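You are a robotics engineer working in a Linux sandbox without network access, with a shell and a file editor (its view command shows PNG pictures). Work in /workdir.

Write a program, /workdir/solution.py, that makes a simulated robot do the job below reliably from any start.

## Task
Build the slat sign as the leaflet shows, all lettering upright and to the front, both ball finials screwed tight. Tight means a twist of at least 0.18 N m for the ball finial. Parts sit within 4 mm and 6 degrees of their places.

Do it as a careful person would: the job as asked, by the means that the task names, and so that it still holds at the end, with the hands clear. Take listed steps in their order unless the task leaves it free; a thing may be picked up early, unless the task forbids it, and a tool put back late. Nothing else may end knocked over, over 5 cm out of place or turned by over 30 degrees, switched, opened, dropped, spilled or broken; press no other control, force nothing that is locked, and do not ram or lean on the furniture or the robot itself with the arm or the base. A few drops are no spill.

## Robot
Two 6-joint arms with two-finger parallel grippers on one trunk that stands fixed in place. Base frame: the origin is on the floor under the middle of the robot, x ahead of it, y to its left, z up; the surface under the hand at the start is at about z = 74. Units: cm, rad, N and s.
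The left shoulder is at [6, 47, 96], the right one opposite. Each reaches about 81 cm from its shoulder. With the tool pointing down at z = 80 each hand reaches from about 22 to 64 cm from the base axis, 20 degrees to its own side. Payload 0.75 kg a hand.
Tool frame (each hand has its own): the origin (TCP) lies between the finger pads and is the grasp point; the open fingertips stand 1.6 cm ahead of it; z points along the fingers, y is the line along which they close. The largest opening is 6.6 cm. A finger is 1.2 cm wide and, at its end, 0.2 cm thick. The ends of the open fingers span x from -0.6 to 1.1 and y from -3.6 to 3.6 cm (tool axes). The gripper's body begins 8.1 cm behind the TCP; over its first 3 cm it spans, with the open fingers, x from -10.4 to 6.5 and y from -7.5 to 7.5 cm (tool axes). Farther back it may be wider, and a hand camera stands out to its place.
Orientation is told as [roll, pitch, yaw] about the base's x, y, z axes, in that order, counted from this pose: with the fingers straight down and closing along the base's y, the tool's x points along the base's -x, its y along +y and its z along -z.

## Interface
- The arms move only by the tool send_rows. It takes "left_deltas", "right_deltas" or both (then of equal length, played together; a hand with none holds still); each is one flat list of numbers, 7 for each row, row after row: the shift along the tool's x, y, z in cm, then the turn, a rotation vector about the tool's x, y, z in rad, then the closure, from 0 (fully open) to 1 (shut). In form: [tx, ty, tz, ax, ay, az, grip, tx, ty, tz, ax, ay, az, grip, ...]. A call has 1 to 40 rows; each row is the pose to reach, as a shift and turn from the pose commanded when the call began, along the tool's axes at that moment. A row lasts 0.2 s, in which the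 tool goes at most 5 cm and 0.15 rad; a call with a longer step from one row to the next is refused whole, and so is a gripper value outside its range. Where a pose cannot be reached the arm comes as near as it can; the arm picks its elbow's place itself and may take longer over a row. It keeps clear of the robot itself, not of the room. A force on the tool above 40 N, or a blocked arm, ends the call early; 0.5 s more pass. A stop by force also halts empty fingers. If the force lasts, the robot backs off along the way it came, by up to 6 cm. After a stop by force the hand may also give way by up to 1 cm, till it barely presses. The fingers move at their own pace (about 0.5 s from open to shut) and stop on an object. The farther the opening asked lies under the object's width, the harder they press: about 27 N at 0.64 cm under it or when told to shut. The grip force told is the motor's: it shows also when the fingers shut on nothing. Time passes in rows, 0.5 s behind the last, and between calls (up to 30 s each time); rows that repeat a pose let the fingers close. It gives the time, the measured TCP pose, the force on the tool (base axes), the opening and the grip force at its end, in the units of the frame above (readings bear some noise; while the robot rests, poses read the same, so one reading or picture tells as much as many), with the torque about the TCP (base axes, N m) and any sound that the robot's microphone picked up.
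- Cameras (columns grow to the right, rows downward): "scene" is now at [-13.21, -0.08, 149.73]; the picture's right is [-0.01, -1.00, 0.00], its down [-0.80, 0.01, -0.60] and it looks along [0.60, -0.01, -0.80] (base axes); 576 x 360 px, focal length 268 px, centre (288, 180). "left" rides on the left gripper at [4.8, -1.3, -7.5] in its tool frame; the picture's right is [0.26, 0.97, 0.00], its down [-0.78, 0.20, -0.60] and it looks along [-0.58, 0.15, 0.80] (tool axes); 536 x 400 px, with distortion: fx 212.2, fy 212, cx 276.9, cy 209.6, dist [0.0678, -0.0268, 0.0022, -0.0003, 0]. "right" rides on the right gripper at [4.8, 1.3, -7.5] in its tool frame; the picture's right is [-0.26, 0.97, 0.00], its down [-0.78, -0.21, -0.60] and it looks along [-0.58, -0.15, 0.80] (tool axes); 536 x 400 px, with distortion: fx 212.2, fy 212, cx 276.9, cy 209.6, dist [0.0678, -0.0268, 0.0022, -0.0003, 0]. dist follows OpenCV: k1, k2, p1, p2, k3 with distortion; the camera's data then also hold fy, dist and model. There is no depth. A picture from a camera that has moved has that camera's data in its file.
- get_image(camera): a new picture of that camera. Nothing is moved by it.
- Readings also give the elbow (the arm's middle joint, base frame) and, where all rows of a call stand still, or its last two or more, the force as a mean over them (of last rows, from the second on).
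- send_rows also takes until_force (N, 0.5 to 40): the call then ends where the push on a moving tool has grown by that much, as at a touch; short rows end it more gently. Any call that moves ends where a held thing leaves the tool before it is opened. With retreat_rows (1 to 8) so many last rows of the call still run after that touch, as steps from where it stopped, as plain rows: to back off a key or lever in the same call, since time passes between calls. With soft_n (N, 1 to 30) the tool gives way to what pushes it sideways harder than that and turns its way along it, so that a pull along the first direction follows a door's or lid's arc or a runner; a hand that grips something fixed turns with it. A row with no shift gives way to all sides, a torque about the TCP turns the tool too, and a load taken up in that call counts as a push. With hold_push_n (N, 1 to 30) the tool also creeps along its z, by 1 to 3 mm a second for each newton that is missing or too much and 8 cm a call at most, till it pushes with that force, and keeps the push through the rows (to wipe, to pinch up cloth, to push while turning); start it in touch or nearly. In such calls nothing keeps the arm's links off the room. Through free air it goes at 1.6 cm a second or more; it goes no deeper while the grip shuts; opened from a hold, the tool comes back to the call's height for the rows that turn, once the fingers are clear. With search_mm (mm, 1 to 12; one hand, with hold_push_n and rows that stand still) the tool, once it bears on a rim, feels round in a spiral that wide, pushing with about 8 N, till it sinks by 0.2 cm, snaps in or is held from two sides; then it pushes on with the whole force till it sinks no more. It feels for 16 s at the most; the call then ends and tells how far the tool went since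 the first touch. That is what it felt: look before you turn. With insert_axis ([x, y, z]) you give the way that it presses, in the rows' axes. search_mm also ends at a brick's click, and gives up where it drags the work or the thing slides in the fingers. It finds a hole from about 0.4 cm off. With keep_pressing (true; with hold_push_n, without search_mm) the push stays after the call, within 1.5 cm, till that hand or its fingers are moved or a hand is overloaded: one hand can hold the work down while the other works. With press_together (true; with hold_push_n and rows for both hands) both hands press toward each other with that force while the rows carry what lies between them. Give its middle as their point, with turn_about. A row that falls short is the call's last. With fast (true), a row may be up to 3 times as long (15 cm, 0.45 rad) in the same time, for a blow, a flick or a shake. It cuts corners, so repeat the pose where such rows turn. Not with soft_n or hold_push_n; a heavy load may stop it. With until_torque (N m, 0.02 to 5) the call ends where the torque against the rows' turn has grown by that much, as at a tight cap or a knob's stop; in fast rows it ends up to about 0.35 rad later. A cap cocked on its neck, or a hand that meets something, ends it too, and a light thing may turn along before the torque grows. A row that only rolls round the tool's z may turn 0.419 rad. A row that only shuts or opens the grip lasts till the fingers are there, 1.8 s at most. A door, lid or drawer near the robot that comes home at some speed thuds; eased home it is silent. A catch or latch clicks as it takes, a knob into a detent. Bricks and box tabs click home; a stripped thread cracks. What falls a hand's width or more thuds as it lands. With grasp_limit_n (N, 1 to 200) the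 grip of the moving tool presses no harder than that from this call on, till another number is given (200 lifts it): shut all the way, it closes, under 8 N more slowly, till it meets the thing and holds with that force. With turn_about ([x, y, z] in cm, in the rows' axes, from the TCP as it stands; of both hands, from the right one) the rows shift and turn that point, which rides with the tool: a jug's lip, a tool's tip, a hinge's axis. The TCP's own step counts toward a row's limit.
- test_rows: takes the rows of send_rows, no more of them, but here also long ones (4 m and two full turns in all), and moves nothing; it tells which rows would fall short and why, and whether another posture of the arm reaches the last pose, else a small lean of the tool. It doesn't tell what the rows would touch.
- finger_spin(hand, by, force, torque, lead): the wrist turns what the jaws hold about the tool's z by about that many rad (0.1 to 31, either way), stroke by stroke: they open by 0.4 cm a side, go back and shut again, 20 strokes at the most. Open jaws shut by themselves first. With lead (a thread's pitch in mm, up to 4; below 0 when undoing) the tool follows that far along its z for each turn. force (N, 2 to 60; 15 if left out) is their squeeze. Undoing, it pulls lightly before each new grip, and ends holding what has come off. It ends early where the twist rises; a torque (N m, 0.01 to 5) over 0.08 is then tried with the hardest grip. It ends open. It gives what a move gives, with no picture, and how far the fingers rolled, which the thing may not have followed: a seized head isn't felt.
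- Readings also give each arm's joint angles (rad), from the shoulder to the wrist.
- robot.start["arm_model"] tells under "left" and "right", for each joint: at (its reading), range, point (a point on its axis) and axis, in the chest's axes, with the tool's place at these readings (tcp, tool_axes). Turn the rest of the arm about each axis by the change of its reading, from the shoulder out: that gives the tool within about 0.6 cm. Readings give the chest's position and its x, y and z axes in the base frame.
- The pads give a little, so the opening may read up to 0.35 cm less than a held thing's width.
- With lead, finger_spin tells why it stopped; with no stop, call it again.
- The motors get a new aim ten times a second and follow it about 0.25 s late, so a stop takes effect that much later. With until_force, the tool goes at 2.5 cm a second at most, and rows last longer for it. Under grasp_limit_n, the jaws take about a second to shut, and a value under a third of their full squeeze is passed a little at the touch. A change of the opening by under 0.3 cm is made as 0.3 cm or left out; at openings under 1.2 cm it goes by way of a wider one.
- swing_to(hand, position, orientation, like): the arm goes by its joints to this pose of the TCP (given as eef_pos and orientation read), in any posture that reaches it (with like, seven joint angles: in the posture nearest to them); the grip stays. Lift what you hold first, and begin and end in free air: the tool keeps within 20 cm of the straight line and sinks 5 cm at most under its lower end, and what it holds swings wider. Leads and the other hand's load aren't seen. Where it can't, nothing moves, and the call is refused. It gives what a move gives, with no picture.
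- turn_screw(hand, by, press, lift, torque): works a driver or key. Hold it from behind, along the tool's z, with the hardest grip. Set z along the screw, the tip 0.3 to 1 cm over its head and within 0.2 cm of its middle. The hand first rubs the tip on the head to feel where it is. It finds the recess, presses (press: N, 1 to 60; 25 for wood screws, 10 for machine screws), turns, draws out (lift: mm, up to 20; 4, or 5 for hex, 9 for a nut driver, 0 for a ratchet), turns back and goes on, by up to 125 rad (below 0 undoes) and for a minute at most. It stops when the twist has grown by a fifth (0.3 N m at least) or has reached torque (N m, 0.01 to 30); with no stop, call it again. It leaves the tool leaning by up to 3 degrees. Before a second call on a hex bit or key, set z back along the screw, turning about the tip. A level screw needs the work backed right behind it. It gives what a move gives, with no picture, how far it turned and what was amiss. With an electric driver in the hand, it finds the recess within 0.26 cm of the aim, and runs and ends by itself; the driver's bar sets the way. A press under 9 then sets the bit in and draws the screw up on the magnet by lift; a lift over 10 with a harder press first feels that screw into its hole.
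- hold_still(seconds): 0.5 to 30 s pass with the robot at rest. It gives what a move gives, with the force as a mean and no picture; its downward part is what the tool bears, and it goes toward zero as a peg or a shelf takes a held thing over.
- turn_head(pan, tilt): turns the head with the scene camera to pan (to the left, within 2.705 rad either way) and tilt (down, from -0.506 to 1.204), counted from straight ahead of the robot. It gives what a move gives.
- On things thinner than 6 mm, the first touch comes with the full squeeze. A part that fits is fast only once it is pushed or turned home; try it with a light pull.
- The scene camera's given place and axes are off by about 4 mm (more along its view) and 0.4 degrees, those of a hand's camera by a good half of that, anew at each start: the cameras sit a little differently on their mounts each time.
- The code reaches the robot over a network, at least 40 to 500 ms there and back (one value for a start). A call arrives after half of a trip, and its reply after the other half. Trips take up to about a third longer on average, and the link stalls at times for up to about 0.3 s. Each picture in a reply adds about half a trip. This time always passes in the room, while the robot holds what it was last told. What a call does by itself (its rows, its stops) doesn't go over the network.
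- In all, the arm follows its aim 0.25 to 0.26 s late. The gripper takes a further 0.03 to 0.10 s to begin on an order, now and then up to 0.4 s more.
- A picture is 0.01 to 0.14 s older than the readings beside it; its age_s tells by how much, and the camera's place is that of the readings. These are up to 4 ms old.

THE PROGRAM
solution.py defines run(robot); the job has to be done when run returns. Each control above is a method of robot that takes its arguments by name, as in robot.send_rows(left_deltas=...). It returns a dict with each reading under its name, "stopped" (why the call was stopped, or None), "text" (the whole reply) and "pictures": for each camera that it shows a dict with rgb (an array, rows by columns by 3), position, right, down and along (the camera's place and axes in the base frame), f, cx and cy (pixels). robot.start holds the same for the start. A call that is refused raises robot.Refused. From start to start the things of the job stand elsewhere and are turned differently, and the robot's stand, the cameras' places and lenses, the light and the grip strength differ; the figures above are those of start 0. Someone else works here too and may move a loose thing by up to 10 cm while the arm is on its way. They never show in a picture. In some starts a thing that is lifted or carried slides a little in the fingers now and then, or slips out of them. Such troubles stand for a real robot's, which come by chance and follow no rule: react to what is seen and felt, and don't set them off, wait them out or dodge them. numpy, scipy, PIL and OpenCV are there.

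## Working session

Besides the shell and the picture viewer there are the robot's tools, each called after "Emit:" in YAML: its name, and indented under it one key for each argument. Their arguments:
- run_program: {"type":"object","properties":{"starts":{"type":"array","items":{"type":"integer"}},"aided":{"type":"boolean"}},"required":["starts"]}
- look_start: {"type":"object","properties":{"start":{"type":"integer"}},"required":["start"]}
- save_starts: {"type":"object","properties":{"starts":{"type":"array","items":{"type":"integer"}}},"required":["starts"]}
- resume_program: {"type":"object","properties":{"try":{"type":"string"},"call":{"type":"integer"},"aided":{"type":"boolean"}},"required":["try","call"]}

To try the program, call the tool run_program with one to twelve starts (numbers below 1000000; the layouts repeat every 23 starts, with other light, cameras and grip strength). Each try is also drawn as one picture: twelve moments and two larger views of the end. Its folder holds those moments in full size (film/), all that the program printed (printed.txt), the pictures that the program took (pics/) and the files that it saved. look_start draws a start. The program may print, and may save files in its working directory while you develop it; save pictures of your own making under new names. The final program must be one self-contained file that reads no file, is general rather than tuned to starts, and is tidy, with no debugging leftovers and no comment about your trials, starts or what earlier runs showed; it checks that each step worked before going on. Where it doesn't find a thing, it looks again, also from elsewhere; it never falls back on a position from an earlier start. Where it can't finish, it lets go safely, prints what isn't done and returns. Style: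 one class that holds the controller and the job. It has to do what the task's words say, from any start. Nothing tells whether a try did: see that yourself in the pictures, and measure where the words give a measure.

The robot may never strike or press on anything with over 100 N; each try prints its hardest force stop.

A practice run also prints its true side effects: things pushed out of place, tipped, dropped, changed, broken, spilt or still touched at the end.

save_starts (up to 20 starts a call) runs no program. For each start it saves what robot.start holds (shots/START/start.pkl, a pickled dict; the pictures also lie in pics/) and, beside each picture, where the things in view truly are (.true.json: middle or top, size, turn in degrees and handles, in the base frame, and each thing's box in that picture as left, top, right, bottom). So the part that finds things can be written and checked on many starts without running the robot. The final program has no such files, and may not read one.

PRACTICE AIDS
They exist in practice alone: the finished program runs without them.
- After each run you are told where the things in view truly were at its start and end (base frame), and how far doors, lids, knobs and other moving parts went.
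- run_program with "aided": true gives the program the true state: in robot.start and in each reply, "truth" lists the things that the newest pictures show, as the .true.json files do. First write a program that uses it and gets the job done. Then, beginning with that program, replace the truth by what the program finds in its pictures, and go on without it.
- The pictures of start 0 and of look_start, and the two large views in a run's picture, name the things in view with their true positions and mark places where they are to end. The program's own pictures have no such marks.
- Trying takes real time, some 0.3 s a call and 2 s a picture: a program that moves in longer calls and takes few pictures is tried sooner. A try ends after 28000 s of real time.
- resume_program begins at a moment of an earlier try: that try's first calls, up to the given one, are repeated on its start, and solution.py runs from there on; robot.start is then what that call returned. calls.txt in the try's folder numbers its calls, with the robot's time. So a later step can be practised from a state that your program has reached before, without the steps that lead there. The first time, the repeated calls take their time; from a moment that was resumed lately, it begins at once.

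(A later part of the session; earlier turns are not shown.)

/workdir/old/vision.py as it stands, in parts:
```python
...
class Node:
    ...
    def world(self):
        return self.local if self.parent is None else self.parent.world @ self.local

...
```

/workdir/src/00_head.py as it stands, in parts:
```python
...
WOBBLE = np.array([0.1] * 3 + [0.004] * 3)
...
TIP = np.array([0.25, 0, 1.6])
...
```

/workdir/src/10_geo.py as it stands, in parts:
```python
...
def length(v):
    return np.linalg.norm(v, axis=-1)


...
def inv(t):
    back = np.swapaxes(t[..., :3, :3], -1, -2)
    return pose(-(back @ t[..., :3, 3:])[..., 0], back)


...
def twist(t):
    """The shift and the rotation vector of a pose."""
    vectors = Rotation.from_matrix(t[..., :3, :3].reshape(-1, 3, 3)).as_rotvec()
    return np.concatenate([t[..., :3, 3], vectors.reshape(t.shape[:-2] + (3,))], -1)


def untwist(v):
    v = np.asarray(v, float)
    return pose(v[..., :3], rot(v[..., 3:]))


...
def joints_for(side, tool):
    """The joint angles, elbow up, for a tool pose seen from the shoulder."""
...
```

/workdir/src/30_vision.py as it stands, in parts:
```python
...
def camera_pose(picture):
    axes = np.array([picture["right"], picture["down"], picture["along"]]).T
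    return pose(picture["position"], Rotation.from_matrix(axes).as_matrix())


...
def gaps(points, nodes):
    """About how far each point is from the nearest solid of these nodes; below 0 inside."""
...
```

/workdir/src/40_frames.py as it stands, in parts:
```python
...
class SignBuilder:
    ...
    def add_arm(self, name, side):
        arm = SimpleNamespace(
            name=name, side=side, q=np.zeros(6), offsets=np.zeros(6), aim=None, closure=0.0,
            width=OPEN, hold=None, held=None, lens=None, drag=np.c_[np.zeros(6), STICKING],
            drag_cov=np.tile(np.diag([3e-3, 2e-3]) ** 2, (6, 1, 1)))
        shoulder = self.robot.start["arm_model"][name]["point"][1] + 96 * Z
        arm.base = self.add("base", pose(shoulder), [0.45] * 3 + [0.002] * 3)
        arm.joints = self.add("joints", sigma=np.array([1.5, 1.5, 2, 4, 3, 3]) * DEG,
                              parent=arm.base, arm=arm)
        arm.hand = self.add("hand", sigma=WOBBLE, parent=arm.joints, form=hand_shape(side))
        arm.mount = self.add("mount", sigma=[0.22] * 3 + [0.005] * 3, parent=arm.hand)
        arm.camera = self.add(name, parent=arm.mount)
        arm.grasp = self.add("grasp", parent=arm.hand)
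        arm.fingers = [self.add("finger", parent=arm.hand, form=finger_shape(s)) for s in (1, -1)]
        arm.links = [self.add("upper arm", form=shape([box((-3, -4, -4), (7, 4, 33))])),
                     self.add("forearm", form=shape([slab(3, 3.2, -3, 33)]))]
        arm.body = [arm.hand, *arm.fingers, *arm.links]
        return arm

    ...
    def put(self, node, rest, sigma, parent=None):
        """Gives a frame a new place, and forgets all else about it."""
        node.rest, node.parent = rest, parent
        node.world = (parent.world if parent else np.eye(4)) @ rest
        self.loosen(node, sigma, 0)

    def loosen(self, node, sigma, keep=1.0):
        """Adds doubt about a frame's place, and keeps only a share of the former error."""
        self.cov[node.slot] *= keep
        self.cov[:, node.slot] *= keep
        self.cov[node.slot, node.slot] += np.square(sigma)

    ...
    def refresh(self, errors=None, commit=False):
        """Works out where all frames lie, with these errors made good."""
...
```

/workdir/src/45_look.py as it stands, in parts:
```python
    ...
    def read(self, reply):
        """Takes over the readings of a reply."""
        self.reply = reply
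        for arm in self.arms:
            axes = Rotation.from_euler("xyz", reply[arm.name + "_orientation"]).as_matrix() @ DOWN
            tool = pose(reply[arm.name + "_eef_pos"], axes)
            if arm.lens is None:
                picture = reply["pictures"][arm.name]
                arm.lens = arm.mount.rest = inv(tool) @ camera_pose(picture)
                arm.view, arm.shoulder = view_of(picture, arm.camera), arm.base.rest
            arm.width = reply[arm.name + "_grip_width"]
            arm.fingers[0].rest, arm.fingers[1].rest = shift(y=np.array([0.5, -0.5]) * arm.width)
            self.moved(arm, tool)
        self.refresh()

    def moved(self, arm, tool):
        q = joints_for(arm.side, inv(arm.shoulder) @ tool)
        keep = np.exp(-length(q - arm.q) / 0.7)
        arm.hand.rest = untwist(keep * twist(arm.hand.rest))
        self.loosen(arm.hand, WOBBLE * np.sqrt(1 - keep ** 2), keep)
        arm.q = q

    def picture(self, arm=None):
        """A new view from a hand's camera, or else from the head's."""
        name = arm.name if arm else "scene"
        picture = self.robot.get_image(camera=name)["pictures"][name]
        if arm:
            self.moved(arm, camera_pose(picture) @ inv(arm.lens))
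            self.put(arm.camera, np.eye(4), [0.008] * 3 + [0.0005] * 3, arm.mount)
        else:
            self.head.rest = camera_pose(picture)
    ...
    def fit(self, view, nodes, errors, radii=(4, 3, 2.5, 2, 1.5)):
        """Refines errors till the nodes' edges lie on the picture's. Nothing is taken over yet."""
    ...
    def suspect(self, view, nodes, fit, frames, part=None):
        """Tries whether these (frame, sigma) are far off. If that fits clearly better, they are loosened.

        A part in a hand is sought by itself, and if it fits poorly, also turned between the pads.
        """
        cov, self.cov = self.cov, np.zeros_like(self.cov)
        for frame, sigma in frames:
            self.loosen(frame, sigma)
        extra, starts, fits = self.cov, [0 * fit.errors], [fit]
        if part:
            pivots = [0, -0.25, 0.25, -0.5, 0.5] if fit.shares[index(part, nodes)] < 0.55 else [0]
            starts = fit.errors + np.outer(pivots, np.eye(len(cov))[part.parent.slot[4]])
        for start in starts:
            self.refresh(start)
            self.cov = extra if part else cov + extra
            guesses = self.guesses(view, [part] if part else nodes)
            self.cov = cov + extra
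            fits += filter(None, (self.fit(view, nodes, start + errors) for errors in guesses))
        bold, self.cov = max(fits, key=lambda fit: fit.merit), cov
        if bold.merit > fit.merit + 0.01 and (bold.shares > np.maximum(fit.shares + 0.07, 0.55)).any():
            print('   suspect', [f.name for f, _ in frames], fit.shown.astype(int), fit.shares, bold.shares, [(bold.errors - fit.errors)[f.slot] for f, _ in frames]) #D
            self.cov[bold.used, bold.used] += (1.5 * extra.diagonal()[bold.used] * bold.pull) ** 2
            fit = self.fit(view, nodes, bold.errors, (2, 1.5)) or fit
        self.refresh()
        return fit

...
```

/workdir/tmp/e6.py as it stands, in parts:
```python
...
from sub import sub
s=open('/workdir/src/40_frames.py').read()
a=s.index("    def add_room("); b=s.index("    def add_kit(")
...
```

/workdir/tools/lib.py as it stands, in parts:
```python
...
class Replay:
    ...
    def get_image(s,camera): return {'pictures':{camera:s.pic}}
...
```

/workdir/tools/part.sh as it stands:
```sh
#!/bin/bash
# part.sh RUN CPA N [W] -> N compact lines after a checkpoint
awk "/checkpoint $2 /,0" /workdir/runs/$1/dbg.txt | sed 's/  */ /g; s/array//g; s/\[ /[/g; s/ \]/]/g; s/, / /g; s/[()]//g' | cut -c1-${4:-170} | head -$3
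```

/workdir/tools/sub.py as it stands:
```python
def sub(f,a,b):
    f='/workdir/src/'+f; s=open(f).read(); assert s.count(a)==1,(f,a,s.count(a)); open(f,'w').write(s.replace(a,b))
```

```bash
cd /workdir && tools/part.sh 045_start18 16 60 170; tools/part.sh 045_start10 16 22 170
```

```text
== checkpoint 16 call 1572 cpu 324
plan white star right [0. 0. 1.3 -3.14 0. 0.14] 0.349
# 1576 near white star 11 1 [0.67 0.74] [8 13]
# 1578 near white star 4.5 1 [0.72 0.78] [16 27]
take white star right short [0.11 0.03 0.05] width 0.68 25.5
# 1588 held 0.68 [0.36 0. 1.66 0.01 -0. -0.] 1 [0.61] [22]
# 1590 seen 2 [[-0.49 -0.24 5.06]] [0.55 0.43 1.3] 1 [0.68 0.87] [21 48]
vantage [0.91 1.15] [1 340 70 180 14]
# 1594 seen 2 [[-0.41 -0.33 4.96]] [0.38 0.49 0.26] 1 [0.58 0.73] [42 236]
# 1603 seen 2 [[-0.16 0.01 1.53]] [0.34 0.31 0.75] 0 [0.68 0.63] [22 39]
 suspect ['grasp'] [66 224] [0.55 0.72] [0.62 0.73] [[0.08 -0.  0.04 0.  0.01 -0.]]
# 1604 seen 2 [[-0.03 0.01 1.48]] [0.33 0.29 0.2] 2 [0.62 0.73] [67 223]
vantage [0.8 1.04] [0 340 70 180 14]
# 1606 seen 2 [[0.04 0.04 1.49]] [0.34 0.37 0.2] 6 [0.58 0.69] [55 273]
# 1614 seen 2 [[-0.1 -0.03 1.37]] [0.35 0.26 0.48] 1 [0.55 0.67] [23 43]
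# 1615 seen 2 [[-0.07 -0.03 1.37]] [0.28 0.25 0.19] 3 [0.63 0.71] [55 269]
# 1624 seen 2 [[-0.21 0.02 1.54]] [0.31 0.25 0.58] 0 [0.63 0.67] [22 38]
# 1625 seen 2 [[-0.21 0.02 1.52]] [0.25 0.24 0.23] 0 [0.56 0.72] [50 272]
 suspect ['grasp'] [23 44] [0.54 0.68] [0.65 0.64] [[-0.08 -0.  0.04 -0.  -0.02 0.]]
 suspect ['hand' 'hand' 'foot'] [22 47] [0.62 0.64] [0.61 0.72] [[-0. 0. -0. 0. 0. -0.] [-0.01 0.01 -0.09 0.  0.  -0.] [0.  0.02 0.  0.  -0.  -0.]]
# 1634 seen 2 [[-0.16 -0.06 1.34]] [0.42 0.27 1.07] 1 [0.61 0.68] [22 46]
# 1635 seen 2 [[-0.11 -0.06 1.34]] [0.25 0.23 0.2] 2 [0.67 0.72] [55 272]
# 1642 seen 2 [[-0.08 0.02 1.34]] [0.29 0.23 0.42] 0 [0.65 0.63] [22 44]
# 1643 seen 2 [[-0.07 0.02 1.34]] [0.23 0.22 0.19] 0 [0.68 0.71] [55 272]
 path [-0.18 -0.08 -0.88] [3.1 7.9 9.1]
# 1645 seen 2 [[-0.19 0.19 1.07]] [0.32 0.66 0.22] 1 [0.64 0.68] [56 271]
in 1 [0.03]
vantage [0.92 1.13] [1 0 55 180 18]
# 1648 seen 2 [[-0.11 0.16 1.95]] [0.34 0.64 0.34] 1 [0.56 0.72] [50 263]
# 1657 seen 2 [[-0.14 -0.05 1.39]] [0.32 0.31 0.55] 2 [0.64 0.66] [20 45]
 suspect ['grasp'] [53 259] [0.51 0.72] [0.78 0.7] [[-4.51 -0.01 1.96 -0.  0.  0.]]
# 1658 seen 2 [[-4.78 -0.0 -0.15]] [0.35 0.36 0.3] 2 [0.8 0.7] [49 267]
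# 1667 seen 1 [[-0.22 -0.07 1.31]] [0.54 0.41 0.9] 2 [0.  0.46] [0 33]
 suspect ['grasp'] [74 261] [0.27 0.73] [0.7 0.73] [[-4.39 -0.01 1.78 0.  -0.  0.]]
 suspect ['hand' 'hand' 'foot'] [67 267] [0.66 0.72] [0.77 0.74] [[-0.08 -0.  -0.04 0.  0.01 -0.] [-0.01 -0.13 0.02 0.  -0.  0.] [0.01 -0.05 0.  0.  0.  0.]]
# 1668 seen 2 [[-4.82 0.12 -0.22]] [0.55 1.17 0.68] 1 [0.8  0.73] [16 267]
# 1672 seen 0 [[-0.09 0.0 1.29]] [0.99 1.2 1.1] 2 [0.  0.38] [0 27]
# 1673 seen 1 [[-0.09 -0.0 1.29]] [0.98 1.19 1.09] 2 [0.2  0.63] [73 259]
vantage [0.74 1.21] [1 0 55 180 14]
# 1675 seen 1 [[0.03 0.01 1.36]] [0.98 1.18 1.09] 8 [0.28 0.65] [40 271]
# 1677 seen 1 [[0.02 0.03 1.4]] [0.98 1.18 1.1] 5 [0.2  0.69] [56 270]
# 1679 seen 1 [[0.04 -0.0 1.41]] [0.98 1.17 1.1] 3 [0.21 0.69] [56 273]
# 1681 seen 1 [[0.05 -0.02 1.45]] [0.98 1.16 1.1] 2 [0.22 0.75] [42 189]
# 1681 TROUBLE the white star and its place do not show
== checkpoint trouble1681 call 1681 cpu 351
# 1688 sought foot [31.18 -0.66 74. 0. -0. -1.66] None
# 1690 seen 0 [[-0.31 -0.11 4.93]] [2.59 2.14 2.17] 1 [0.  0.24] [0 32]
vantage [1.02 1.55] [1 340 40 180 18]
# 1693 seen 1 [[-0.22 -0.2 4.92]] [2.2 1.59 2.17] 1 [0.17 0.65] [87 229]
# 1695 seen 1 [[-0.24 -0.21 4.93]] [2.14 1.5 2.17] 7 [0.25 0.69] [22 263]
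# 1697 seen 1 [[-0.26 -0.22 4.93]] [2.13 1.5 2.17] 2 [0.21 0.7] [21 266]
# 1699 seen 1 [[-0.3 -0.26 4.92]] [2.09 1.46 2.17] 2 [0.1  0.64] [76 187]
vantage [0.96 1.5] [1 340 55 180 14]
# 1701 seen 1 [[-0.32 -0.28 4.91]] [2.07 1.42 2.17] 4 [0.28 0.69] [53 220]
# 1703 seen 1 [[-0.34 -0.31 4.9]] [2.06 1.41 2.17] 3 [0.24 0.66] [41 257]
# 1705 seen 1 [[-0.34 -0.32 4.9]] [2.06 1.41 2.17] 4 [0.29 0.66] [43 258]
# 1707 seen 1 [[-0.35 -0.32 4.89]] [2.05 1.4 2.17] 8 [0.31 0.71] [10 258]
# 1707 TROUBLE the white star and its place do not show
== checkpoint trouble1707 call 1707 cpu 368
# 1714 sought foot [31.21 -0.67 74. 0. -0. -1.66] None
== checkpoint 16 call 2912 cpu 613
plan white star right [0. -0. 1.3 0.01 -3.05 -0.16] 3.596
# 2918 near white star 11 0 [0.  0.73] [0 18]
# 2920 near white star 4.5 0 [0.  0.69] [0 46]
take white star right short [-0.07 -0.06 -0.09] width 0.68 33.4
# 2927 held 0.68 [0.16 0. 1.58 -0. 0. -0.] 0 [0.66] [18]
# 2929 seen 2 [[-0.03 -0.18 4.49]] [1.17 0.47 1.85] 0 [0.73 0.83] [19 35]
vantage [0.95 1.25] [1 0 55 180 18]
# 2933 seen 2 [[-0.0 -0.13 4.45]] [0.45 0.42 0.31] 3 [0.73 0.81] [33 259]
# 2942 seen 2 [[-0.21 0.02 1.5]] [0.91 0.32 0.8] 1 [0.77 0.5] [19 30]
 suspect ['grasp'] [41 252] [0.67 0.82] [0.83 0.81] [[4.35 -0.  2.07 -0.  -0.01 0.]]
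# 2943 seen 2 [[-4.75 0.04 -0.12]] [0.36 0.3 0.26] 1 [0.79 0.81] [63 258]
 suspect ['grasp'] [34 39] [0.25 0.58] [0.35 0.79] [[-3.71 0.  -1.69 0.  0.23 -0.]]
# 2948 seen 1 [[-0.13 -0.12 1.31]] [55.76 0.32 25.72] 2 [0.34 0.78] [28 37]
# 2949 seen 2 [[-4.7 -0.12 -0.03]] [0.36 0.38 0.3] 1 [0.76 0.83] [76 255]
# 2958 seen 1 [[-0.16 -0.09 1.4]] [0.49 0.39 0.9] 1 [0.  0.79] [0 37]
 suspect ['grasp'] [67 253] [0.18 0.82] [0.8 0.82] [[4.43 0.  1.85 -0.  -0.  -0.]]
# 2959 seen 2 [[-4.74 -0.07 -0.05]] [0.35 0.49 0.37] 1 [0.79 0.82] [76 255]
# 2963 seen 1 [[-0.15 -0.11 1.36]] [0.53 0.52 0.92] 0 [0.  0.58] [0 11]
 suspect ['grasp'] [68 253] [0.17 0.77] [0.79 0.77] [[4.43 0.  1.8  -0.  0.  -0.]]
# 2964 seen 2 [[-4.73 -0.08 -0.06]] [0.37 0.62 0.44] 1 [0.79 0.77] [76 255]
vantage [0.72 1.07] [1 0 55 180 14]
```

```bash
cd /workdir && for r in 21 12 18 10 1; do echo "--- $r"; grep -n -B3 -A6 -E "^in [0-9]+ \[0\.1[2-9]\]" runs/045_start$r/dbg.txt | grep -B3 -A5 -E "^[0-9]+.in" | grep -B4 -A4 -E "down" | cut -c1-150 | sed 's/  */ /g' | head -12; done; sed -n '/def finial_shape/,/^def /p;/def post_shape/,/^def /p;/def star_shape/,/^def /p' src/20_shapes.py
```

```text
--- 21
493-# 919 seen 3 [[-0.02, -0.1, 0.68]] [0.7 0.42 0.3 ] (2, array([0.73, 0.82, 0.88]), array([ 38, 92, 267]))
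494- path [-0. 0.22 -0.49] [3.5, -4.6, 8.4]
495-# 921 seen 3 [[0.24, -0.13, 0.16]] [1.12 0.63 0.58] (1, array([0.76, 0.85, 0.87]), array([ 37, 88, 264]))
496:in 5 [0.14]
497-down [1.3, -1.8, 11.4] [[0.37, -0.08, 0.16]]
498-# 923 seen 3 [[0.27, -0.06, 0.22]] [0.78 0.48 0.63] (4, array([0.71, 0.74, 0.64]), array([39, 12, 91]))
499-home [[0.34, -0.05, 0.22]]
500-vantage [0.49 0.54] [1, 340, 55, 90, 14]
501-after [-0. 0. 0.6 0.04 -0.03 0. ]
--- 12
460-# 1096 seen 3 [[-0.12, 0.12, 0.56]] [0.29 0.46 0.23] (0, array([0.64, 0.76, 0.74]), array([ 31, 146, 133]))
461- path [-0.13 -0.2 -0.48] [1.8, 5.2, 10.6]
462-# 1098 seen 3 [[-0.12, -0.07, 0.15]] [0.4 0.78 0.32] (13, array([0.67, 0.64, 0.74]), array([ 30, 125, 133]))
463:in 1 [0.15]
464-down [-4.1, -6.4, -1.5] [[-0.13, -0.05, 0.17]]
465-# 1100 seen 3 [[-0.16, 0.03, 0.23]] [0.64 0.55 0.59] (3, array([0.66, 0.84, 0.58]), array([40, 12, 86]))
466-home [[-0.16, 0.03, 0.23]]
467-# 1101 send_rows heard: thud
468-vantage [0.5 0.54] [0, 120, 85, 90, 14]
--- 18
594- path [-0.02 0. -0.48] [3.9, 5.3, 4.2]
595- suspect ['hand', 'hand', 'foot'] [ 45 6 102] [0.61 0.48 0.68] [0.61 0.6 0.71] [array([-0.01, -0.01, 0.06, -0. , -0. , -0. ]), array([-0.
596-# 1255 seen 3 [[-0.08, 0.03, 0.13]] [1.52 0.62 0.82] (1, array([0.62, 0.5 , 0.7 ]), array([ 45, 6, 103]))
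597:in 9 [0.17]
598-down [2.8, 3.5, 2.2] [[-0.1, 0.02, 0.03]]
599-# 1257 seen 3 [[-0.09, 0.01, 0.11]] [0.78 0.45 0.55] (2, array([0.71, 0.83, 0.59]), array([41, 13, 78]))
600-home [[-0.08, 0.03, 0.11]]
601-vantage [0.47 0.54] [0, 340, 55, 180, 14]
602-after [-0. -0.02 -0.09 -0. -0.15 -0. ]
--- 10
740- path [-0.03 -0.12 -0.43] [2.3, 3.9, 1.8]
741- suspect ['hand', 'hand', 'foot'] [ 36 95 236] [0.72 0.81 0.78] [0.72 0.8 0.85] [array([ 0.04, 0.01, -0.01, 0. , 0. , 0. ]), array([-0.
742-# 1539 seen 3 [[-0.02, 0.03, 0.15]] [1.17 0.72 0.63] (2, array([0.72, 0.81, 0.84]), array([ 36, 94, 236]))
743:in 8 [0.15]
744-down [1.5, 1.4, 2.7] [[0.01, 0.1, -0.0]]
745- suspect ['grasp'] [39 12 86] [0.61 0.8 0.58] [0.69 0.8 0.58] [array([ 0.04, 0.01, -0.11, 0.01, 0.01, 0. ])]
746- suspect ['hand', 'hand', 'foot'] [39 12 85] [0.68 0.8 0.59] [0.69 0.72 0.73] [array([ 0., -0., 0., -0., 0., -0.]), array([-0.01, 0. , 0.0
747-# 1541 seen 3 [[-0.1, 0.11, 0.0]] [0.86 0.68 0.65] (5, array([0.68, 0.74, 0.72]), array([40, 12, 87]))
748-home [[-0.06, 0.08, 0.01]]
--- 1
900-# 1863 seen 3 [[0.07, -0.11, 0.59]] [0.71 0.48 0.26] (0, array([0.58, 0.75, 0.84]), array([ 38, 96, 209]))
901- path [-0.24 -0.02 -0.38] [-0.2, 0.4, 5.3]
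902-# 1865 seen 3 [[0.34, -0.23, 0.18]] [0.99 0.67 0.53] (10, array([0.62, 0.71, 0.8 ]), array([ 38, 92, 204]))
903:in 11 [0.12]
904-down [-1.3, -2.3, 3.2] [[0.32, -0.25, -0.11]]
905- suspect ['hand', 'hand', 'foot'] [ 37 16 118] [0.62 0.54 0.36] [0.62 0.65 0.73] [array([ 0., 0., 0., -0., 0., -0.]), array([ 0.09, 0.02, 
906-# 1867 seen 3 [[0.01, -0.05, -0.14]] [0.7 0.53 0.64] (7, array([0.58, 0.65, 0.73]), array([ 39, 22, 121]))
907-home [[0.14, -0.15, -0.14]]
908-vantage [0.47 0.51] [0, 0, 40, 270, 14]
def post_shape():
    """Its origin lies where the tenon begins; the groove faces along x."""
    outline = [(-1.2, -1.2), (1.2, -1.2), (1.2, -0.45), (0.4, -0.45), (0.4, 0.45), (1.2, 0.45),
               (1.2, 1.2), (-1.2, 1.2)]
    tenon, stud = (0.77, 0.77, -TENON, 0), [(0.25, POST_HEIGHT), (0.25, POST_HEIGHT + STUD)]
    solids = [slab(1.2, 1.2, 0, POST_HEIGHT), slab(*tenon), lathe(stud, 4)]
    return shape(solids, prism_edges(outline, 0, POST_HEIGHT) + slab_edges(*tenon, ends=(-1,))
                 + lathe_edges(stud, 12))


def block_shape(x, y, height):
def finial_shape():
    neck, ball = [(0.87, 0), (0.87, 1.0)], [(0.9, 1.0), (1.39, 1.65), (1.39, 2.55), (0.77, 3.2)]
    return shape([lathe(neck), lathe(ball)], lathe_edges(neck) + lathe_edges(ball),
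                 balls=[(0, 0, 0.85, 0.85), (0, 0, 2, 1.4)])


def star_shape():
def star_shape():
    """Its origin lies at the top of the hole that its peg stands in."""
    outline = ring(np.tile([[2.2], [1.1]], (5, 1)), 10, start=0) + (1.9, 0)
    rays = [outline[[i - 1, i, i + 1, (i + 5) % 10]] for i in range(0, 10, 2)]
    peg = 0.4, 0.4, -1.1, 0.9
    solids = [np.r_[lifted(ray, -0.4, 1), lifted(ray, 0.4, 1)] for ray in rays] + [slab(*peg)]
    return shape(solids, prism_edges(outline, -0.4, 0.4, axis=1) + slab_edges(*peg, ends=(-1,)),
                 balls=balls_in(slab(2, 0.4, -1.1, 4.1)), bevel=0.04)


def rack_shape(rails, height):
```

```bash
cd /workdir && cat src/30_vision.py; sed -n 1,75p src/20_shapes.py
```

```text
# ---------------------------------------------------------------------------------------------
# Pictures.

def view_of(picture, camera):
    """A picture with its camera. In `light`, blur leaves an edge between dark and bright in its place."""
    rgb = np.asarray(picture["rgb"], np.float32)
    return SimpleNamespace(
        camera=camera, rgb=rgb, image=cv2.GaussianBlur(rgb, (0, 0), 0.6), oriented=None, tints=None,
        light=cv2.GaussianBlur((rgb / 100) ** 1.65, (0, 0), 0.6),
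        size=np.array(rgb.shape[1::-1]), dist=np.array(picture.get("dist", np.zeros(5)), float),
        focal=np.array([picture["f"], picture.get("fy", picture["f"])]),
        centre=np.array([picture["cx"], picture["cy"]]) - 0.5)


def camera_pose(picture):
    axes = np.array([picture["right"], picture["down"], picture["along"]]).T
    return pose(picture["position"], Rotation.from_matrix(axes).as_matrix())


def project(view, points, camera=None):
    """The pixels of points in the base frame, and which of them lie in the picture."""
    local = apply(inv(view.camera.world if camera is None else camera), points)
    x, y = np.moveaxis(local[..., :2] / np.maximum(local[..., 2:], 1e-3), -1, 0)
    k1, k2, p1, p2, k3 = view.dist
    ahead = (local[..., 2] > 1) & (x * x + y * y < 2.8)
    r = np.minimum(x * x + y * y, 2.8)
    gain = 1 + r * (k1 + r * (k2 + r * k3))
    bent = np.stack([x * gain + 2 * p1 * x * y + p2 * (r + 2 * x * x),
                     y * gain + 2 * p2 * x * y + p1 * (r + 2 * y * y)], -1)
    pixels = np.clip(bent * view.focal + view.centre, -3000, 3000)
    return pixels, ahead & (pixels > 3).all(-1) & (pixels < view.size - 4).all(-1)


def sample(image, pixels):
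    table = np.asarray(pixels, np.float32).reshape(len(pixels), -1, 2)
    values = cv2.remap(image, table, None, cv2.INTER_LINEAR, borderMode=cv2.BORDER_REPLICATE)
    return values.reshape(pixels.shape[:-1] + image.shape[2:])


def hidden(eye, points, nodes):
    """Which points lie behind a solid of these nodes."""
    out = np.zeros(len(points), bool)
    for node in nodes:
        back = inv(node.world)
        start, form = apply(back, eye), node.shape
        rays = apply(back, points) - start
        share = np.clip(rays @ (form.middle - start) / (rays * rays).sum(1), 0, 1)
        near = ~out & (length(start + share[:, None] * rays - form.middle) < form.radius)
        if near.any():
            rate = rays[near] @ form.planes[:, :3].T
            gap = form.planes[:, :3] @ start + form.planes[:, 3] + 0.01
            cross = -gap / np.where(np.abs(rate) < 1e-9, 1e-9, rate)
            firsts = np.cumsum([0] + form.counts[:-1])
            enter = np.maximum.reduceat(np.where(rate <= -1e-9, cross, 0), firsts, 1)
            leave = np.minimum.reduceat(np.where(rate > -1e-9, cross, 9), firsts, 1)
            reach = 1 - 0.03 / length(rays[near])[:, None]
            out[near] = ((enter > 0) & (enter < np.minimum(leave, reach))).any(1)
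    return out


def marks_of(view, nodes, blockers):
    """The edge points of these nodes that should show in a view."""
    edges = np.concatenate([node.shape.edges for node in nodes])
    owner = np.repeat(np.arange(len(nodes)), [len(node.shape.edges) for node in nodes])
    worlds = np.array([node.world for node in nodes])[owner]
    turned = np.einsum("nab,nkb->nka", worlds[:, :3, :3], edges[:, :5])
    points, eye = turned[:, 0] + worlds[:, :3, 3], view.camera.world[:3, 3]
    facing = np.einsum("na,nfa->nf", unit(eye - points), turned[:, 2:4])
    smooth = edges[:, 5, 1] > 0
    pixels, shown = project(view, points)
    shown &= np.where(smooth, facing.prod(1) < 0, facing.max(1) > 0.03)
    shown[shown] = ~hidden(eye, points[shown], blockers)
    along, darker = (project(view, points + 0.01 * turned[:, k])[0] - pixels for k in (1, 4))
    normals = unit(along) @ np.array([[0.0, 1], [-1, 0]])
    weights = np.minimum(1, length(along) * 100 * edges[:, 5, 0] / 3)
    weights *= np.where(smooth, 1, np.clip(np.abs(facing).min(1) / 0.2, 0.15, 1))
    totals = np.bincount(owner, weights * shown, len(nodes))
    variances = (0.6 ** 2 + (0.025 * view.focal[0] / length(points - eye)) ** 2) * (1 + totals / 60)[owner]
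    local = edges[:, 0] - edges[:, 5, 2:] * edges[np.arange(len(edges)), 2 + np.abs(facing).argmax(1)]
    return SimpleNamespace(
        nodes=nodes, owner=owner[shown], local=local[shown], normals=normals[shown],
        weights=weights[shown], totals=totals, trust=(weights / variances)[shown],
        dark=np.sign((darker * normals).sum(1).round(6))[shown])


def trace(view, marks):
    """The marks' pixels, and how these follow a small motion given in the base frame."""
    worlds = np.array([node.world for node in marks.nodes])[marks.owner]
    points = np.einsum("nab,nb->na", worlds[:, :3, :3], marks.local) + worlds[:, :3, 3]
    pixels = project(view, points + 0.01 * np.array([0 * X, X, Y, Z])[:, None])[0]
    slope = np.moveaxis(pixels[1:] - pixels[0], 0, -1) * 100
    return pixels[0], np.concatenate([slope, np.cross(points[:, None], slope)], -1)


def edges_near(view, pixels, marks, radius):
    """How far along each mark's normal the likeliest edge lies, and its strength from 0 to 1."""
    steps = np.arange(-radius - 1, radius + 1.01, 0.5)
    line = pixels[:, None] + steps[:, None] * marks.normals[:, None]
    aside = marks.normals[:, None, ::-1] * (1, -1)
    profile = sum(sample(view.light, line + k * aside) for k in (-1, 0, 1)) / 3
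    slope = profile[:, 2:] - profile[:, :-2]
    size = length(slope) * (slope.sum(2) * marks.dark[:, None] <= 0)
    mid, before, after = size[:, 1:-1], size[:, :-2], size[:, 2:]
    contrast = 60 * mid / (profile[:, 2:-2].mean(2) + 0.02) ** 0.7
    merit = np.where((mid >= before) & (mid > after), contrast / (contrast + 12), 0)
    best = (merit * np.exp(-0.7 * (steps[2:-2] / radius) ** 2)).argmax(1)
    pick = np.arange(len(best)), best
    bend = np.minimum(before[pick] + after[pick] - 2 * mid[pick], -1e-6)
    offsets = steps[2:-2][best] + 0.25 * np.clip((before[pick] - after[pick]) / bend, -1, 1)
    return offsets, np.clip((contrast[pick] - 2.5) / 7, 0, 1) * (merit[pick] > 0)


def oriented(view, blur):
    """Edge strength across each of 12 directions, spread by this many pixels."""
    if view.oriented is None:
        gx, gy = (cv2.Sobel(view.image, cv2.CV_32F, *d, scale=1 / 8) for d in ((1, 0), (0, 1)))
        gain = 1 / (view.image.mean(2) / 100 + 0.1)
        xx, xy, yy = ((a * b).sum(2) * gain for a, b in ((gx, gx), (gx, gy), (gy, gy)))
        across = [np.maximum(c * c * xx + 2 * c * s * xy + s * s * yy, 0)
                  for c, s in ring(1, 24, start=0)[:12].astype(np.float32)]
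        view.oriented = [a / (a + 60) * (a / (xx + yy + 1e-3)) ** 6 for a in across]
    width = 2 * int(5 * blur) + 1
    return [np.pad(cv2.GaussianBlur(m, (0, 0), blur) - 0.5 * cv2.blur(m, (width, width)), 1)
            for m in view.oriented]


def best_mixes(view, pixels, normals, modes, keep=4):
    """The likeliest mixes of the ways in which marks may be displaced, each of variance 1.

    The search begins on a coarse grid and narrows round its best points.
    """
    sizes = np.sqrt((modes ** 2).sum(1).mean(0)) + 1e-6
    bins = np.rint(np.arctan2(normals[:, 1], normals[:, 0]) * 12 / np.pi).astype(int) % 12
    step = 1.5
    while np.prod(2 * np.rint(3.3 * sizes / step) + 1) > 150000:
        step *= 1.5
    shifts = step * np.stack(grid(*(np.arange(-n, n + 1) for n in np.rint(3.3 * sizes / step))), 1)
    while True:
        shifts = shifts[length(shifts / sizes) < 4]
        mixes, maps = np.float32(shifts / sizes), oriented(view, 0.55 * step)
        scores = np.zeros(len(mixes))
        for pixel, mode, k in zip(np.float32(pixels + 1.5), np.float32(modes), bins):
            u, v = (mode @ mixes.T + pixel[:, None]).astype(int)
            scores += maps[k][v.clip(0, view.size[1] + 1), u.clip(0, view.size[0] + 1)]
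        scores = scores / len(pixels) - 0.003 / step * length(mixes) ** 2
        peaks, least = [], scores.max() - 0.4 * abs(scores.max())
        while len(peaks) < (keep if step < 2 else 25) and scores.max() >= least:
            peaks.append(shifts[scores.argmax()])
            scores[length(shifts - peaks[-1]) < 2.1 * step] = -np.inf
        if step < 2:
            return np.array(peaks) / sizes
        step /= 1.5
        around = np.stack(grid(*([-1, 0, 1] if size > step / 5 else [0] for size in sizes)), 1)
        shifts = (np.array(peaks)[:, None] + step * around).reshape(-1, len(sizes))


def likeness(tints, colour):
    """How well tints match a colour, from 0 to 1."""
    margins = np.minimum(tints - TINTS[colour][0], TINTS[colour][1] - tints) / (0.3, 0.08, 0.08)
    return np.clip(margins + 0.5, 0, 1).prod(-1)


def spots(colour, weight, xs, ys, zs):
    """Places on a thing that have a colour (its own if None), or with a weight below 0 have not."""
    points = np.stack(grid(xs, ys, zs), 1)
    return [(point, colour, weight / len(points)) for point in points]


def probes_of(part, stance):
    """The coloured spots by which a part shows in a stance; for a fallen one they follow its shape."""
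    if stance[2, 2] > 0.99:
        return [(apply(stance, point), colour, weight) for point, colour, weight in part.probes]
    steps = 0.6 * np.arange(-24, 25)
    points = np.stack(grid(steps, steps, apply(stance, part.shape.middle)[2]), 1)
    depths = gaps(points, [SimpleNamespace(shape=part.shape, world=stance)])
    return [(point, part.probes[0][1], weight / chosen.sum())
            for chosen, weight in ((depths < -0.1, 1), (np.abs(depths - 1.3) < 0.3, -0.8))
            for point in points[chosen]]


def likely_places(view, probes, middle, reach, yaws, keep):
    """The (match, x, y, yaw) at which the coloured spots of a thing on the table match a view best.

    A spot may be allowed several colours; each of them then counts up to its even share.
    """
    cell = 0.4
    pad = int(max(length(point[:2]) for point, _, _ in probes) / cell) + 2
    xs, ys = (m + cell * np.arange(-n - pad, n + pad + 1)
              for m, n in zip(middle, (np.array(reach) / cell).astype(int)))
    rows, columns = len(xs) - 2 * pad, len(ys) - 2 * pad
    levels = {}
    for height in {point[2] for point, _, _ in probes}:
        pixels, shown = project(view, np.stack(grid(xs, ys, TABLE + height), 1))
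        tints = sample(view.tints, pixels.reshape(len(xs), len(ys), 2))
        levels[height] = np.where(shown.reshape(len(xs), -1, 1), tints, 9)
    total, most = np.zeros((len(yaws), rows, columns), np.float32), 0
    for colour in sorted({colour for _, colours, _ in probes for colour in colours}):
        own = [probe for probe in probes if colour in probe[1]]
        maps = {z: np.float32(likeness(levels[z], colour)) for z in {point[2] for point, _, _ in own}}
        share = sum(max(weight, 0) / len(colours) for _, colours, weight in own)
        for sums, axes in zip(total, rot(np.outer(yaws, Z))):
            score = np.zeros_like(sums)
            for point, _, weight in own:
                i, j = np.rint(axes @ point / cell)[:2].astype(int) + pad
                score += weight * maps[point[2]][i:i + rows, j:j + columns]
            sums += np.minimum(score, share)
        most += share
    best, out = total.max(0) / most, []
    for _ in range(keep):
        i, j = np.unravel_index(best.argmax(), best.shape)
        out.append((best[i, j], xs[i + pad], ys[j + pad], yaws[total[:, i, j].argmax()]))
        best[max(i - 4, 0):i + 5, max(j - 4, 0):j + 5] = -1
    return out


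def gaps(points, nodes):
    """About how far each point is from the nearest solid of these nodes; below 0 inside."""
    flat = points.reshape(-1, 3).astype(np.float32)
    out = np.full(len(flat), FAR, np.float32)
    for node in nodes:
        form, back = node.shape, inv(node.world).astype(np.float32)
        near = length(flat - apply(node.world, form.middle).astype(np.float32)) < form.radius + FAR
        if near.any():
            planes = form.planes.astype(np.float32) @ back
            heights = planes[:, :3] @ flat[near].T + planes[:, 3:]
            solids = np.split(heights, np.cumsum(form.counts[:-1]))
            out[near] = np.minimum(out[near], np.min([s.max(0) for s in solids], 0))
    return out.reshape(points.shape[:-1])


def lineage(node):
    return [node] + lineage(node.parent) if node else []


def among(node, nodes):
    return any(node is other for other in nodes)


def index(node, nodes):
    return [node is other for other in nodes].index(True)


# ---------------------------------------------------------------------------------------------
# Shapes: convex solids that hide and block, balls that fill them, and points on their edges.

def box(low, high):
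    return np.array(list(itertools.product(*zip(low, high))), float)


def slab(x, y, low, high):
    """The corners of a box with these half widths."""
    return box((-x, -y, low), (x, y, high))


def edge(a, b, face, other=None, dark=(0, 0, 0), smooth=False, margin=0.12):
    """Points on an edge between two faces.

    `dark` points to its darker side, if that is known. A smooth edge shows only as an outline.
    """
    a, b = np.array(a, float), np.array(b, float)
    span = max(length(b - a) - 2 * margin, length(b - a) / 3)
    count = max(1, round(span / 0.25))
    rows = np.zeros((count, 6, 3))
    rows[:, 0] = (a + b) / 2 + np.outer((np.arange(count) + 0.5) / count - 0.5, unit(b - a) * span)
    rows[:, 1:] = (unit(b - a), unit(face), unit(face if other is None else other), dark,
                   (span / count, smooth, 0))
    return rows


def lifted(outline, level, axis=2):
    return np.roll(np.c_[outline, np.full(len(outline), level)], axis + 1, 1)


def prism_edges(outline, low, high, axis=2, ends=(-1, 1)):
    """The edges of a counter-clockwise outline that is drawn out along an axis."""
    levels = {-1: lifted(outline, low, axis), 1: lifted(outline, high, axis)}
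    along = np.eye(3)[axis]
    sides = np.roll(levels[1], -1, 0) - levels[1]
    normals = np.cross(sides, along)
    out = []
    for i, normal in enumerate(normals):
        if np.cross(normals[i - 1], normal)[axis] > 0:
            out.append(edge(levels[-1][i], levels[1][i], normals[i - 1], normal))
        out += [edge(levels[end][i], levels[end][i] + sides[i], normal, end * along) for end in ends]
    return out


def slab_edges(x, y, low, high, ends=(-1, 1)):
    return prism_edges([(-x, -y), (x, -y), (x, y), (-x, y)], low, high, ends=ends)


def ring(radius, sides, start=0.5):
    angles = (np.arange(sides) + start) * 2 * np.pi / sides
    return np.c_[np.cos(angles), np.sin(angles)] * radius


def hole_edges(x, level, width, sides=4):
    rim = lifted(ring(width / 2 / np.cos(np.pi / sides), sides), 0)
    middle = np.array([x, 0, level])
    return [edge(middle + a, middle + b, Z, dark=-unit(a + b), margin=0.12 * (sides == 4))
            for a, b in zip(rim, np.roll(rim, -1, 0))]


def lathe(profile, sides=8):
    return np.concatenate([lifted(ring(radius, sides), level) for radius, level in profile])


def lathe_edges(profile, sides=24):
    """The outlines of a round thing, given by (radius, height) from the bottom up."""
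    rims = lathe(profile, sides).reshape(-1, sides, 3)
    sideways = np.roll(rims, -1, 1) - rims
    faces = [np.tile(-Z, (sides, 1)), *np.cross(sideways[:-1], np.diff(rims, axis=0)),
             np.tile(Z, (sides, 1))]
    out = []
    for k, i in np.ndindex(len(rims), sides):
        point, above = rims[k, i], faces[k + 1]
        out.append(edge(point, point + sideways[k, i], faces[k][i], above[i], smooth=True, margin=0))
```

```bash
cd /workdir && cat > tmp/ed.py <<'E'
import sys; sys.path.insert(0,'tools')
from sub import sub
sub('src/45_look.py','''            self.moved(arm, tool)
        self.refresh()

    def moved(self, arm, tool):
        q = joints_for(arm.side, inv(arm.shoulder) @ tool)
        keep = np.exp(-length(q - arm.q) / 0.7)
        arm.hand.rest = untwist(keep * twist(arm.hand.rest))
        self.loosen(arm.hand, WOBBLE * np.sqrt(1 - keep ** 2), keep)
        arm.q = q

    def picture(self, arm=None):
        """A new view from a hand's camera, or else from the head's."""
        name = arm.name if arm else "scene"
        picture = self.robot.get_image(camera=name)["pictures"][name]
        if arm:
            self.moved(arm, camera_pose(picture) @ inv(arm.lens))
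            self.put(arm.camera, np.eye(4), [0.008] * 3 + [0.0005] * 3, arm.mount)
''','''            before, arm.q = arm.q, joints_for(arm.side, inv(arm.shoulder) @ tool)
            keep = np.exp(-length(arm.q - before) / 0.7)
            arm.hand.rest = untwist(keep * twist(arm.hand.rest))
            self.loosen(arm.hand, WOBBLE * np.sqrt(1 - keep ** 2), keep)
        self.refresh()

    def picture(self, arm=None):
        """A new view from a hand's camera, or else from the head's, once the arms are at rest."""
        name = arm.name if arm else "scene"
        self.read(self.robot.hold_still(seconds=0.5))
        picture = self.robot.get_image(camera=name)["pictures"][name]
        if arm:
            self.put(arm.camera, np.eye(4), [0.01] * 3 + [0.0006] * 3, arm.mount)
''')
sub('src/40_frames.py','sigma=[0.22] * 3 + [0.005] * 3','sigma=[0.28] * 3 + [0.005] * 3')
sub('src/45_look.py','''            fits += filter(None, (self.fit(view, nodes, start + errors) for errors in guesses))
''','''            for errors in guesses:
                other = self.fit(view, nodes, start + errors)
                if other and (not part or gaps(part.parent.parent.world[:3, :] @ [*TIP / 2, 1], [part]) < 0.8):
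                    fits.append(other)
''')
E
python tmp/ed.py; sed -n '/^def holds_of/,/^def stances/p' src/25_holds.py; cat src/25_holds.py | head -70
```

```text
def holds_of(width, opening, lift, xs, zs, sides, leans, tilts=0, pads=TIP, base=np.eye(4),
             lengthwise=False):
    """Ways to take a part, each as three tool poses in its frame that lead up to the grasp.

    A point between the pads ends at (x, z) over a base, and the hand leans about the line along
    which they close. It comes from above, or lengthwise. It may also be tilted across that line
    for the take; the part then turns with the pads.
    """
    x, z, yaw, lean, tilt = grid(xs, zs, np.arange(sides) * 2 * np.pi / sides,
                                 np.multiply(leans, DEG), np.multiply(tilts, DEG))
    places, backs = base @ turn(Z, yaw) @ shift(x, 0, z), shift(z=[4.5, 2, 0])
    hands = (leaning(0, lean) @ inv(pose(pads)))[:, None]
    ways = hands @ inv(backs) if lengthwise else backs @ hands
    return SimpleNamespace(
        width=width + 0 * x, opening=opening + 0 * x, lift=lift + 0 * x, yaw=yaw, lean=lean,
        held=places[:, None] @ ways, taken=(places @ turn(X, tilt))[:, None] @ ways,
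        cost=0.5 * np.abs(x - np.mean(xs)) + 4 * np.abs(lean) + 30 * np.abs(tilt))


def post_holds():
    """A post is held from beside, by two faces or by two corners."""
    holds = holds_of(2.4, 5.4, 4, 0.7, [6, 8, 10, 12], 8, range(40, 91, 5), lengthwise=True)
    corners = np.abs(np.sin(2 * holds.yaw))
    holds.width *= 1 + 0.41 * corners
    holds.cost += corners * (30 - 19 * holds.lean)
    return holds


def some(holds, which):
    return SimpleNamespace(**{name: values[which] for name, values in vars(holds).items()})


def stances(form, turns):

def holds_of(width, opening, lift, xs, zs, sides, leans, tilts=0, pads=TIP, base=np.eye(4),
             lengthwise=False):
    """Ways to take a part, each as three tool poses in its frame that lead up to the grasp.

    A point between the pads ends at (x, z) over a base, and the hand leans about the line along
    which they close. It comes from above, or lengthwise. It may also be tilted across that line
    for the take; the part then turns with the pads.
    """
    x, z, yaw, lean, tilt = grid(xs, zs, np.arange(sides) * 2 * np.pi / sides,
                                 np.multiply(leans, DEG), np.multiply(tilts, DEG))
    places, backs = base @ turn(Z, yaw) @ shift(x, 0, z), shift(z=[4.5, 2, 0])
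    hands = (leaning(0, lean) @ inv(pose(pads)))[:, None]
    ways = hands @ inv(backs) if lengthwise else backs @ hands
    return SimpleNamespace(
        width=width + 0 * x, opening=opening + 0 * x, lift=lift + 0 * x, yaw=yaw, lean=lean,
        held=places[:, None] @ ways, taken=(places @ turn(X, tilt))[:, None] @ ways,
        cost=0.5 * np.abs(x - np.mean(xs)) + 4 * np.abs(lean) + 30 * np.abs(tilt))


def post_holds():
    """A post is held from beside, by two faces or by two corners."""
    holds = holds_of(2.4, 5.4, 4, 0.7, [6, 8, 10, 12], 8, range(40, 91, 5), lengthwise=True)
    corners = np.abs(np.sin(2 * holds.yaw))
    holds.width *= 1 + 0.41 * corners
    holds.cost += corners * (30 - 19 * holds.lean)
    return holds


def some(holds, which):
    return SimpleNamespace(**{name: values[which] for name, values in vars(holds).items()})


def stances(form, turns):
    """The poses in which a shape, turned in these ways, rests on the middle of a floor."""
    points = apply(turns, form.points)
    low, high = points.min(1), points.max(1)
    return pose(-(low + high * (1, 1, 0)) * (0.5, 0.5, 1)) @ turns


def hauled(place, hole, step):
    """Where the foot (x, y, yaw) gets to when a hole is drawn by a short step, given as x + iy.

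    The far end trails. Pushing it ahead is less sure, which the second result puts a price on.
    """
    along = hole * np.exp(1j * place[..., 2])
    swing = np.angle(POST_X + 11.5 + step / along)
    middle = place[..., 0] + 1j * place[..., 1] + step + POST_X * along * (1 - np.exp(1j * swing))
    return (np.stack([middle.real, middle.imag, place[..., 2] + swing], -1),
            np.minimum((step / along).real, 0) ** 2 / 4)


def unrest(places):
    """What it costs to leave the foot at these places."""
    off = np.concatenate([places[..., :2] - SITE[:2], wrap(places[..., 2:] - SITE[2])], -1)
    return length(off / (1.5, 0.7, 3.5 * DEG)) ** 2


def charted(table, places):
    """Reads a table over the foot's places."""
    cells = (places - CHART_CORNER) / CHART_CELL
    cells[..., 2] %= table.shape[2] - 1
    return map_coordinates(table, np.moveaxis(cells, -1, 0), order=1, cval=500)
Traceback (most recent call last):
  File "/workdir/tmp/ed.py", line 3, in <module>
    sub('src/45_look.py','''            self.moved(arm, tool)
    ~~~^^^^^^^^^^^^^^^^^^^^^^^^^^^^^^^^^^^^^^^^^^^^^^^^^^^^^^
  File "/workdir/tools/sub.py", line 2, in sub
    f='/workdir/src/'+f; s=open(f).read(); assert s.count(a)==1,(f,a,s.count(a)); open(f,'w').write(s.replace(a,b))
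                           ~~~~^^^
FileNotFoundError: [Errno 2] No such file or directory: '/workdir/src/src/45_look.py'
```

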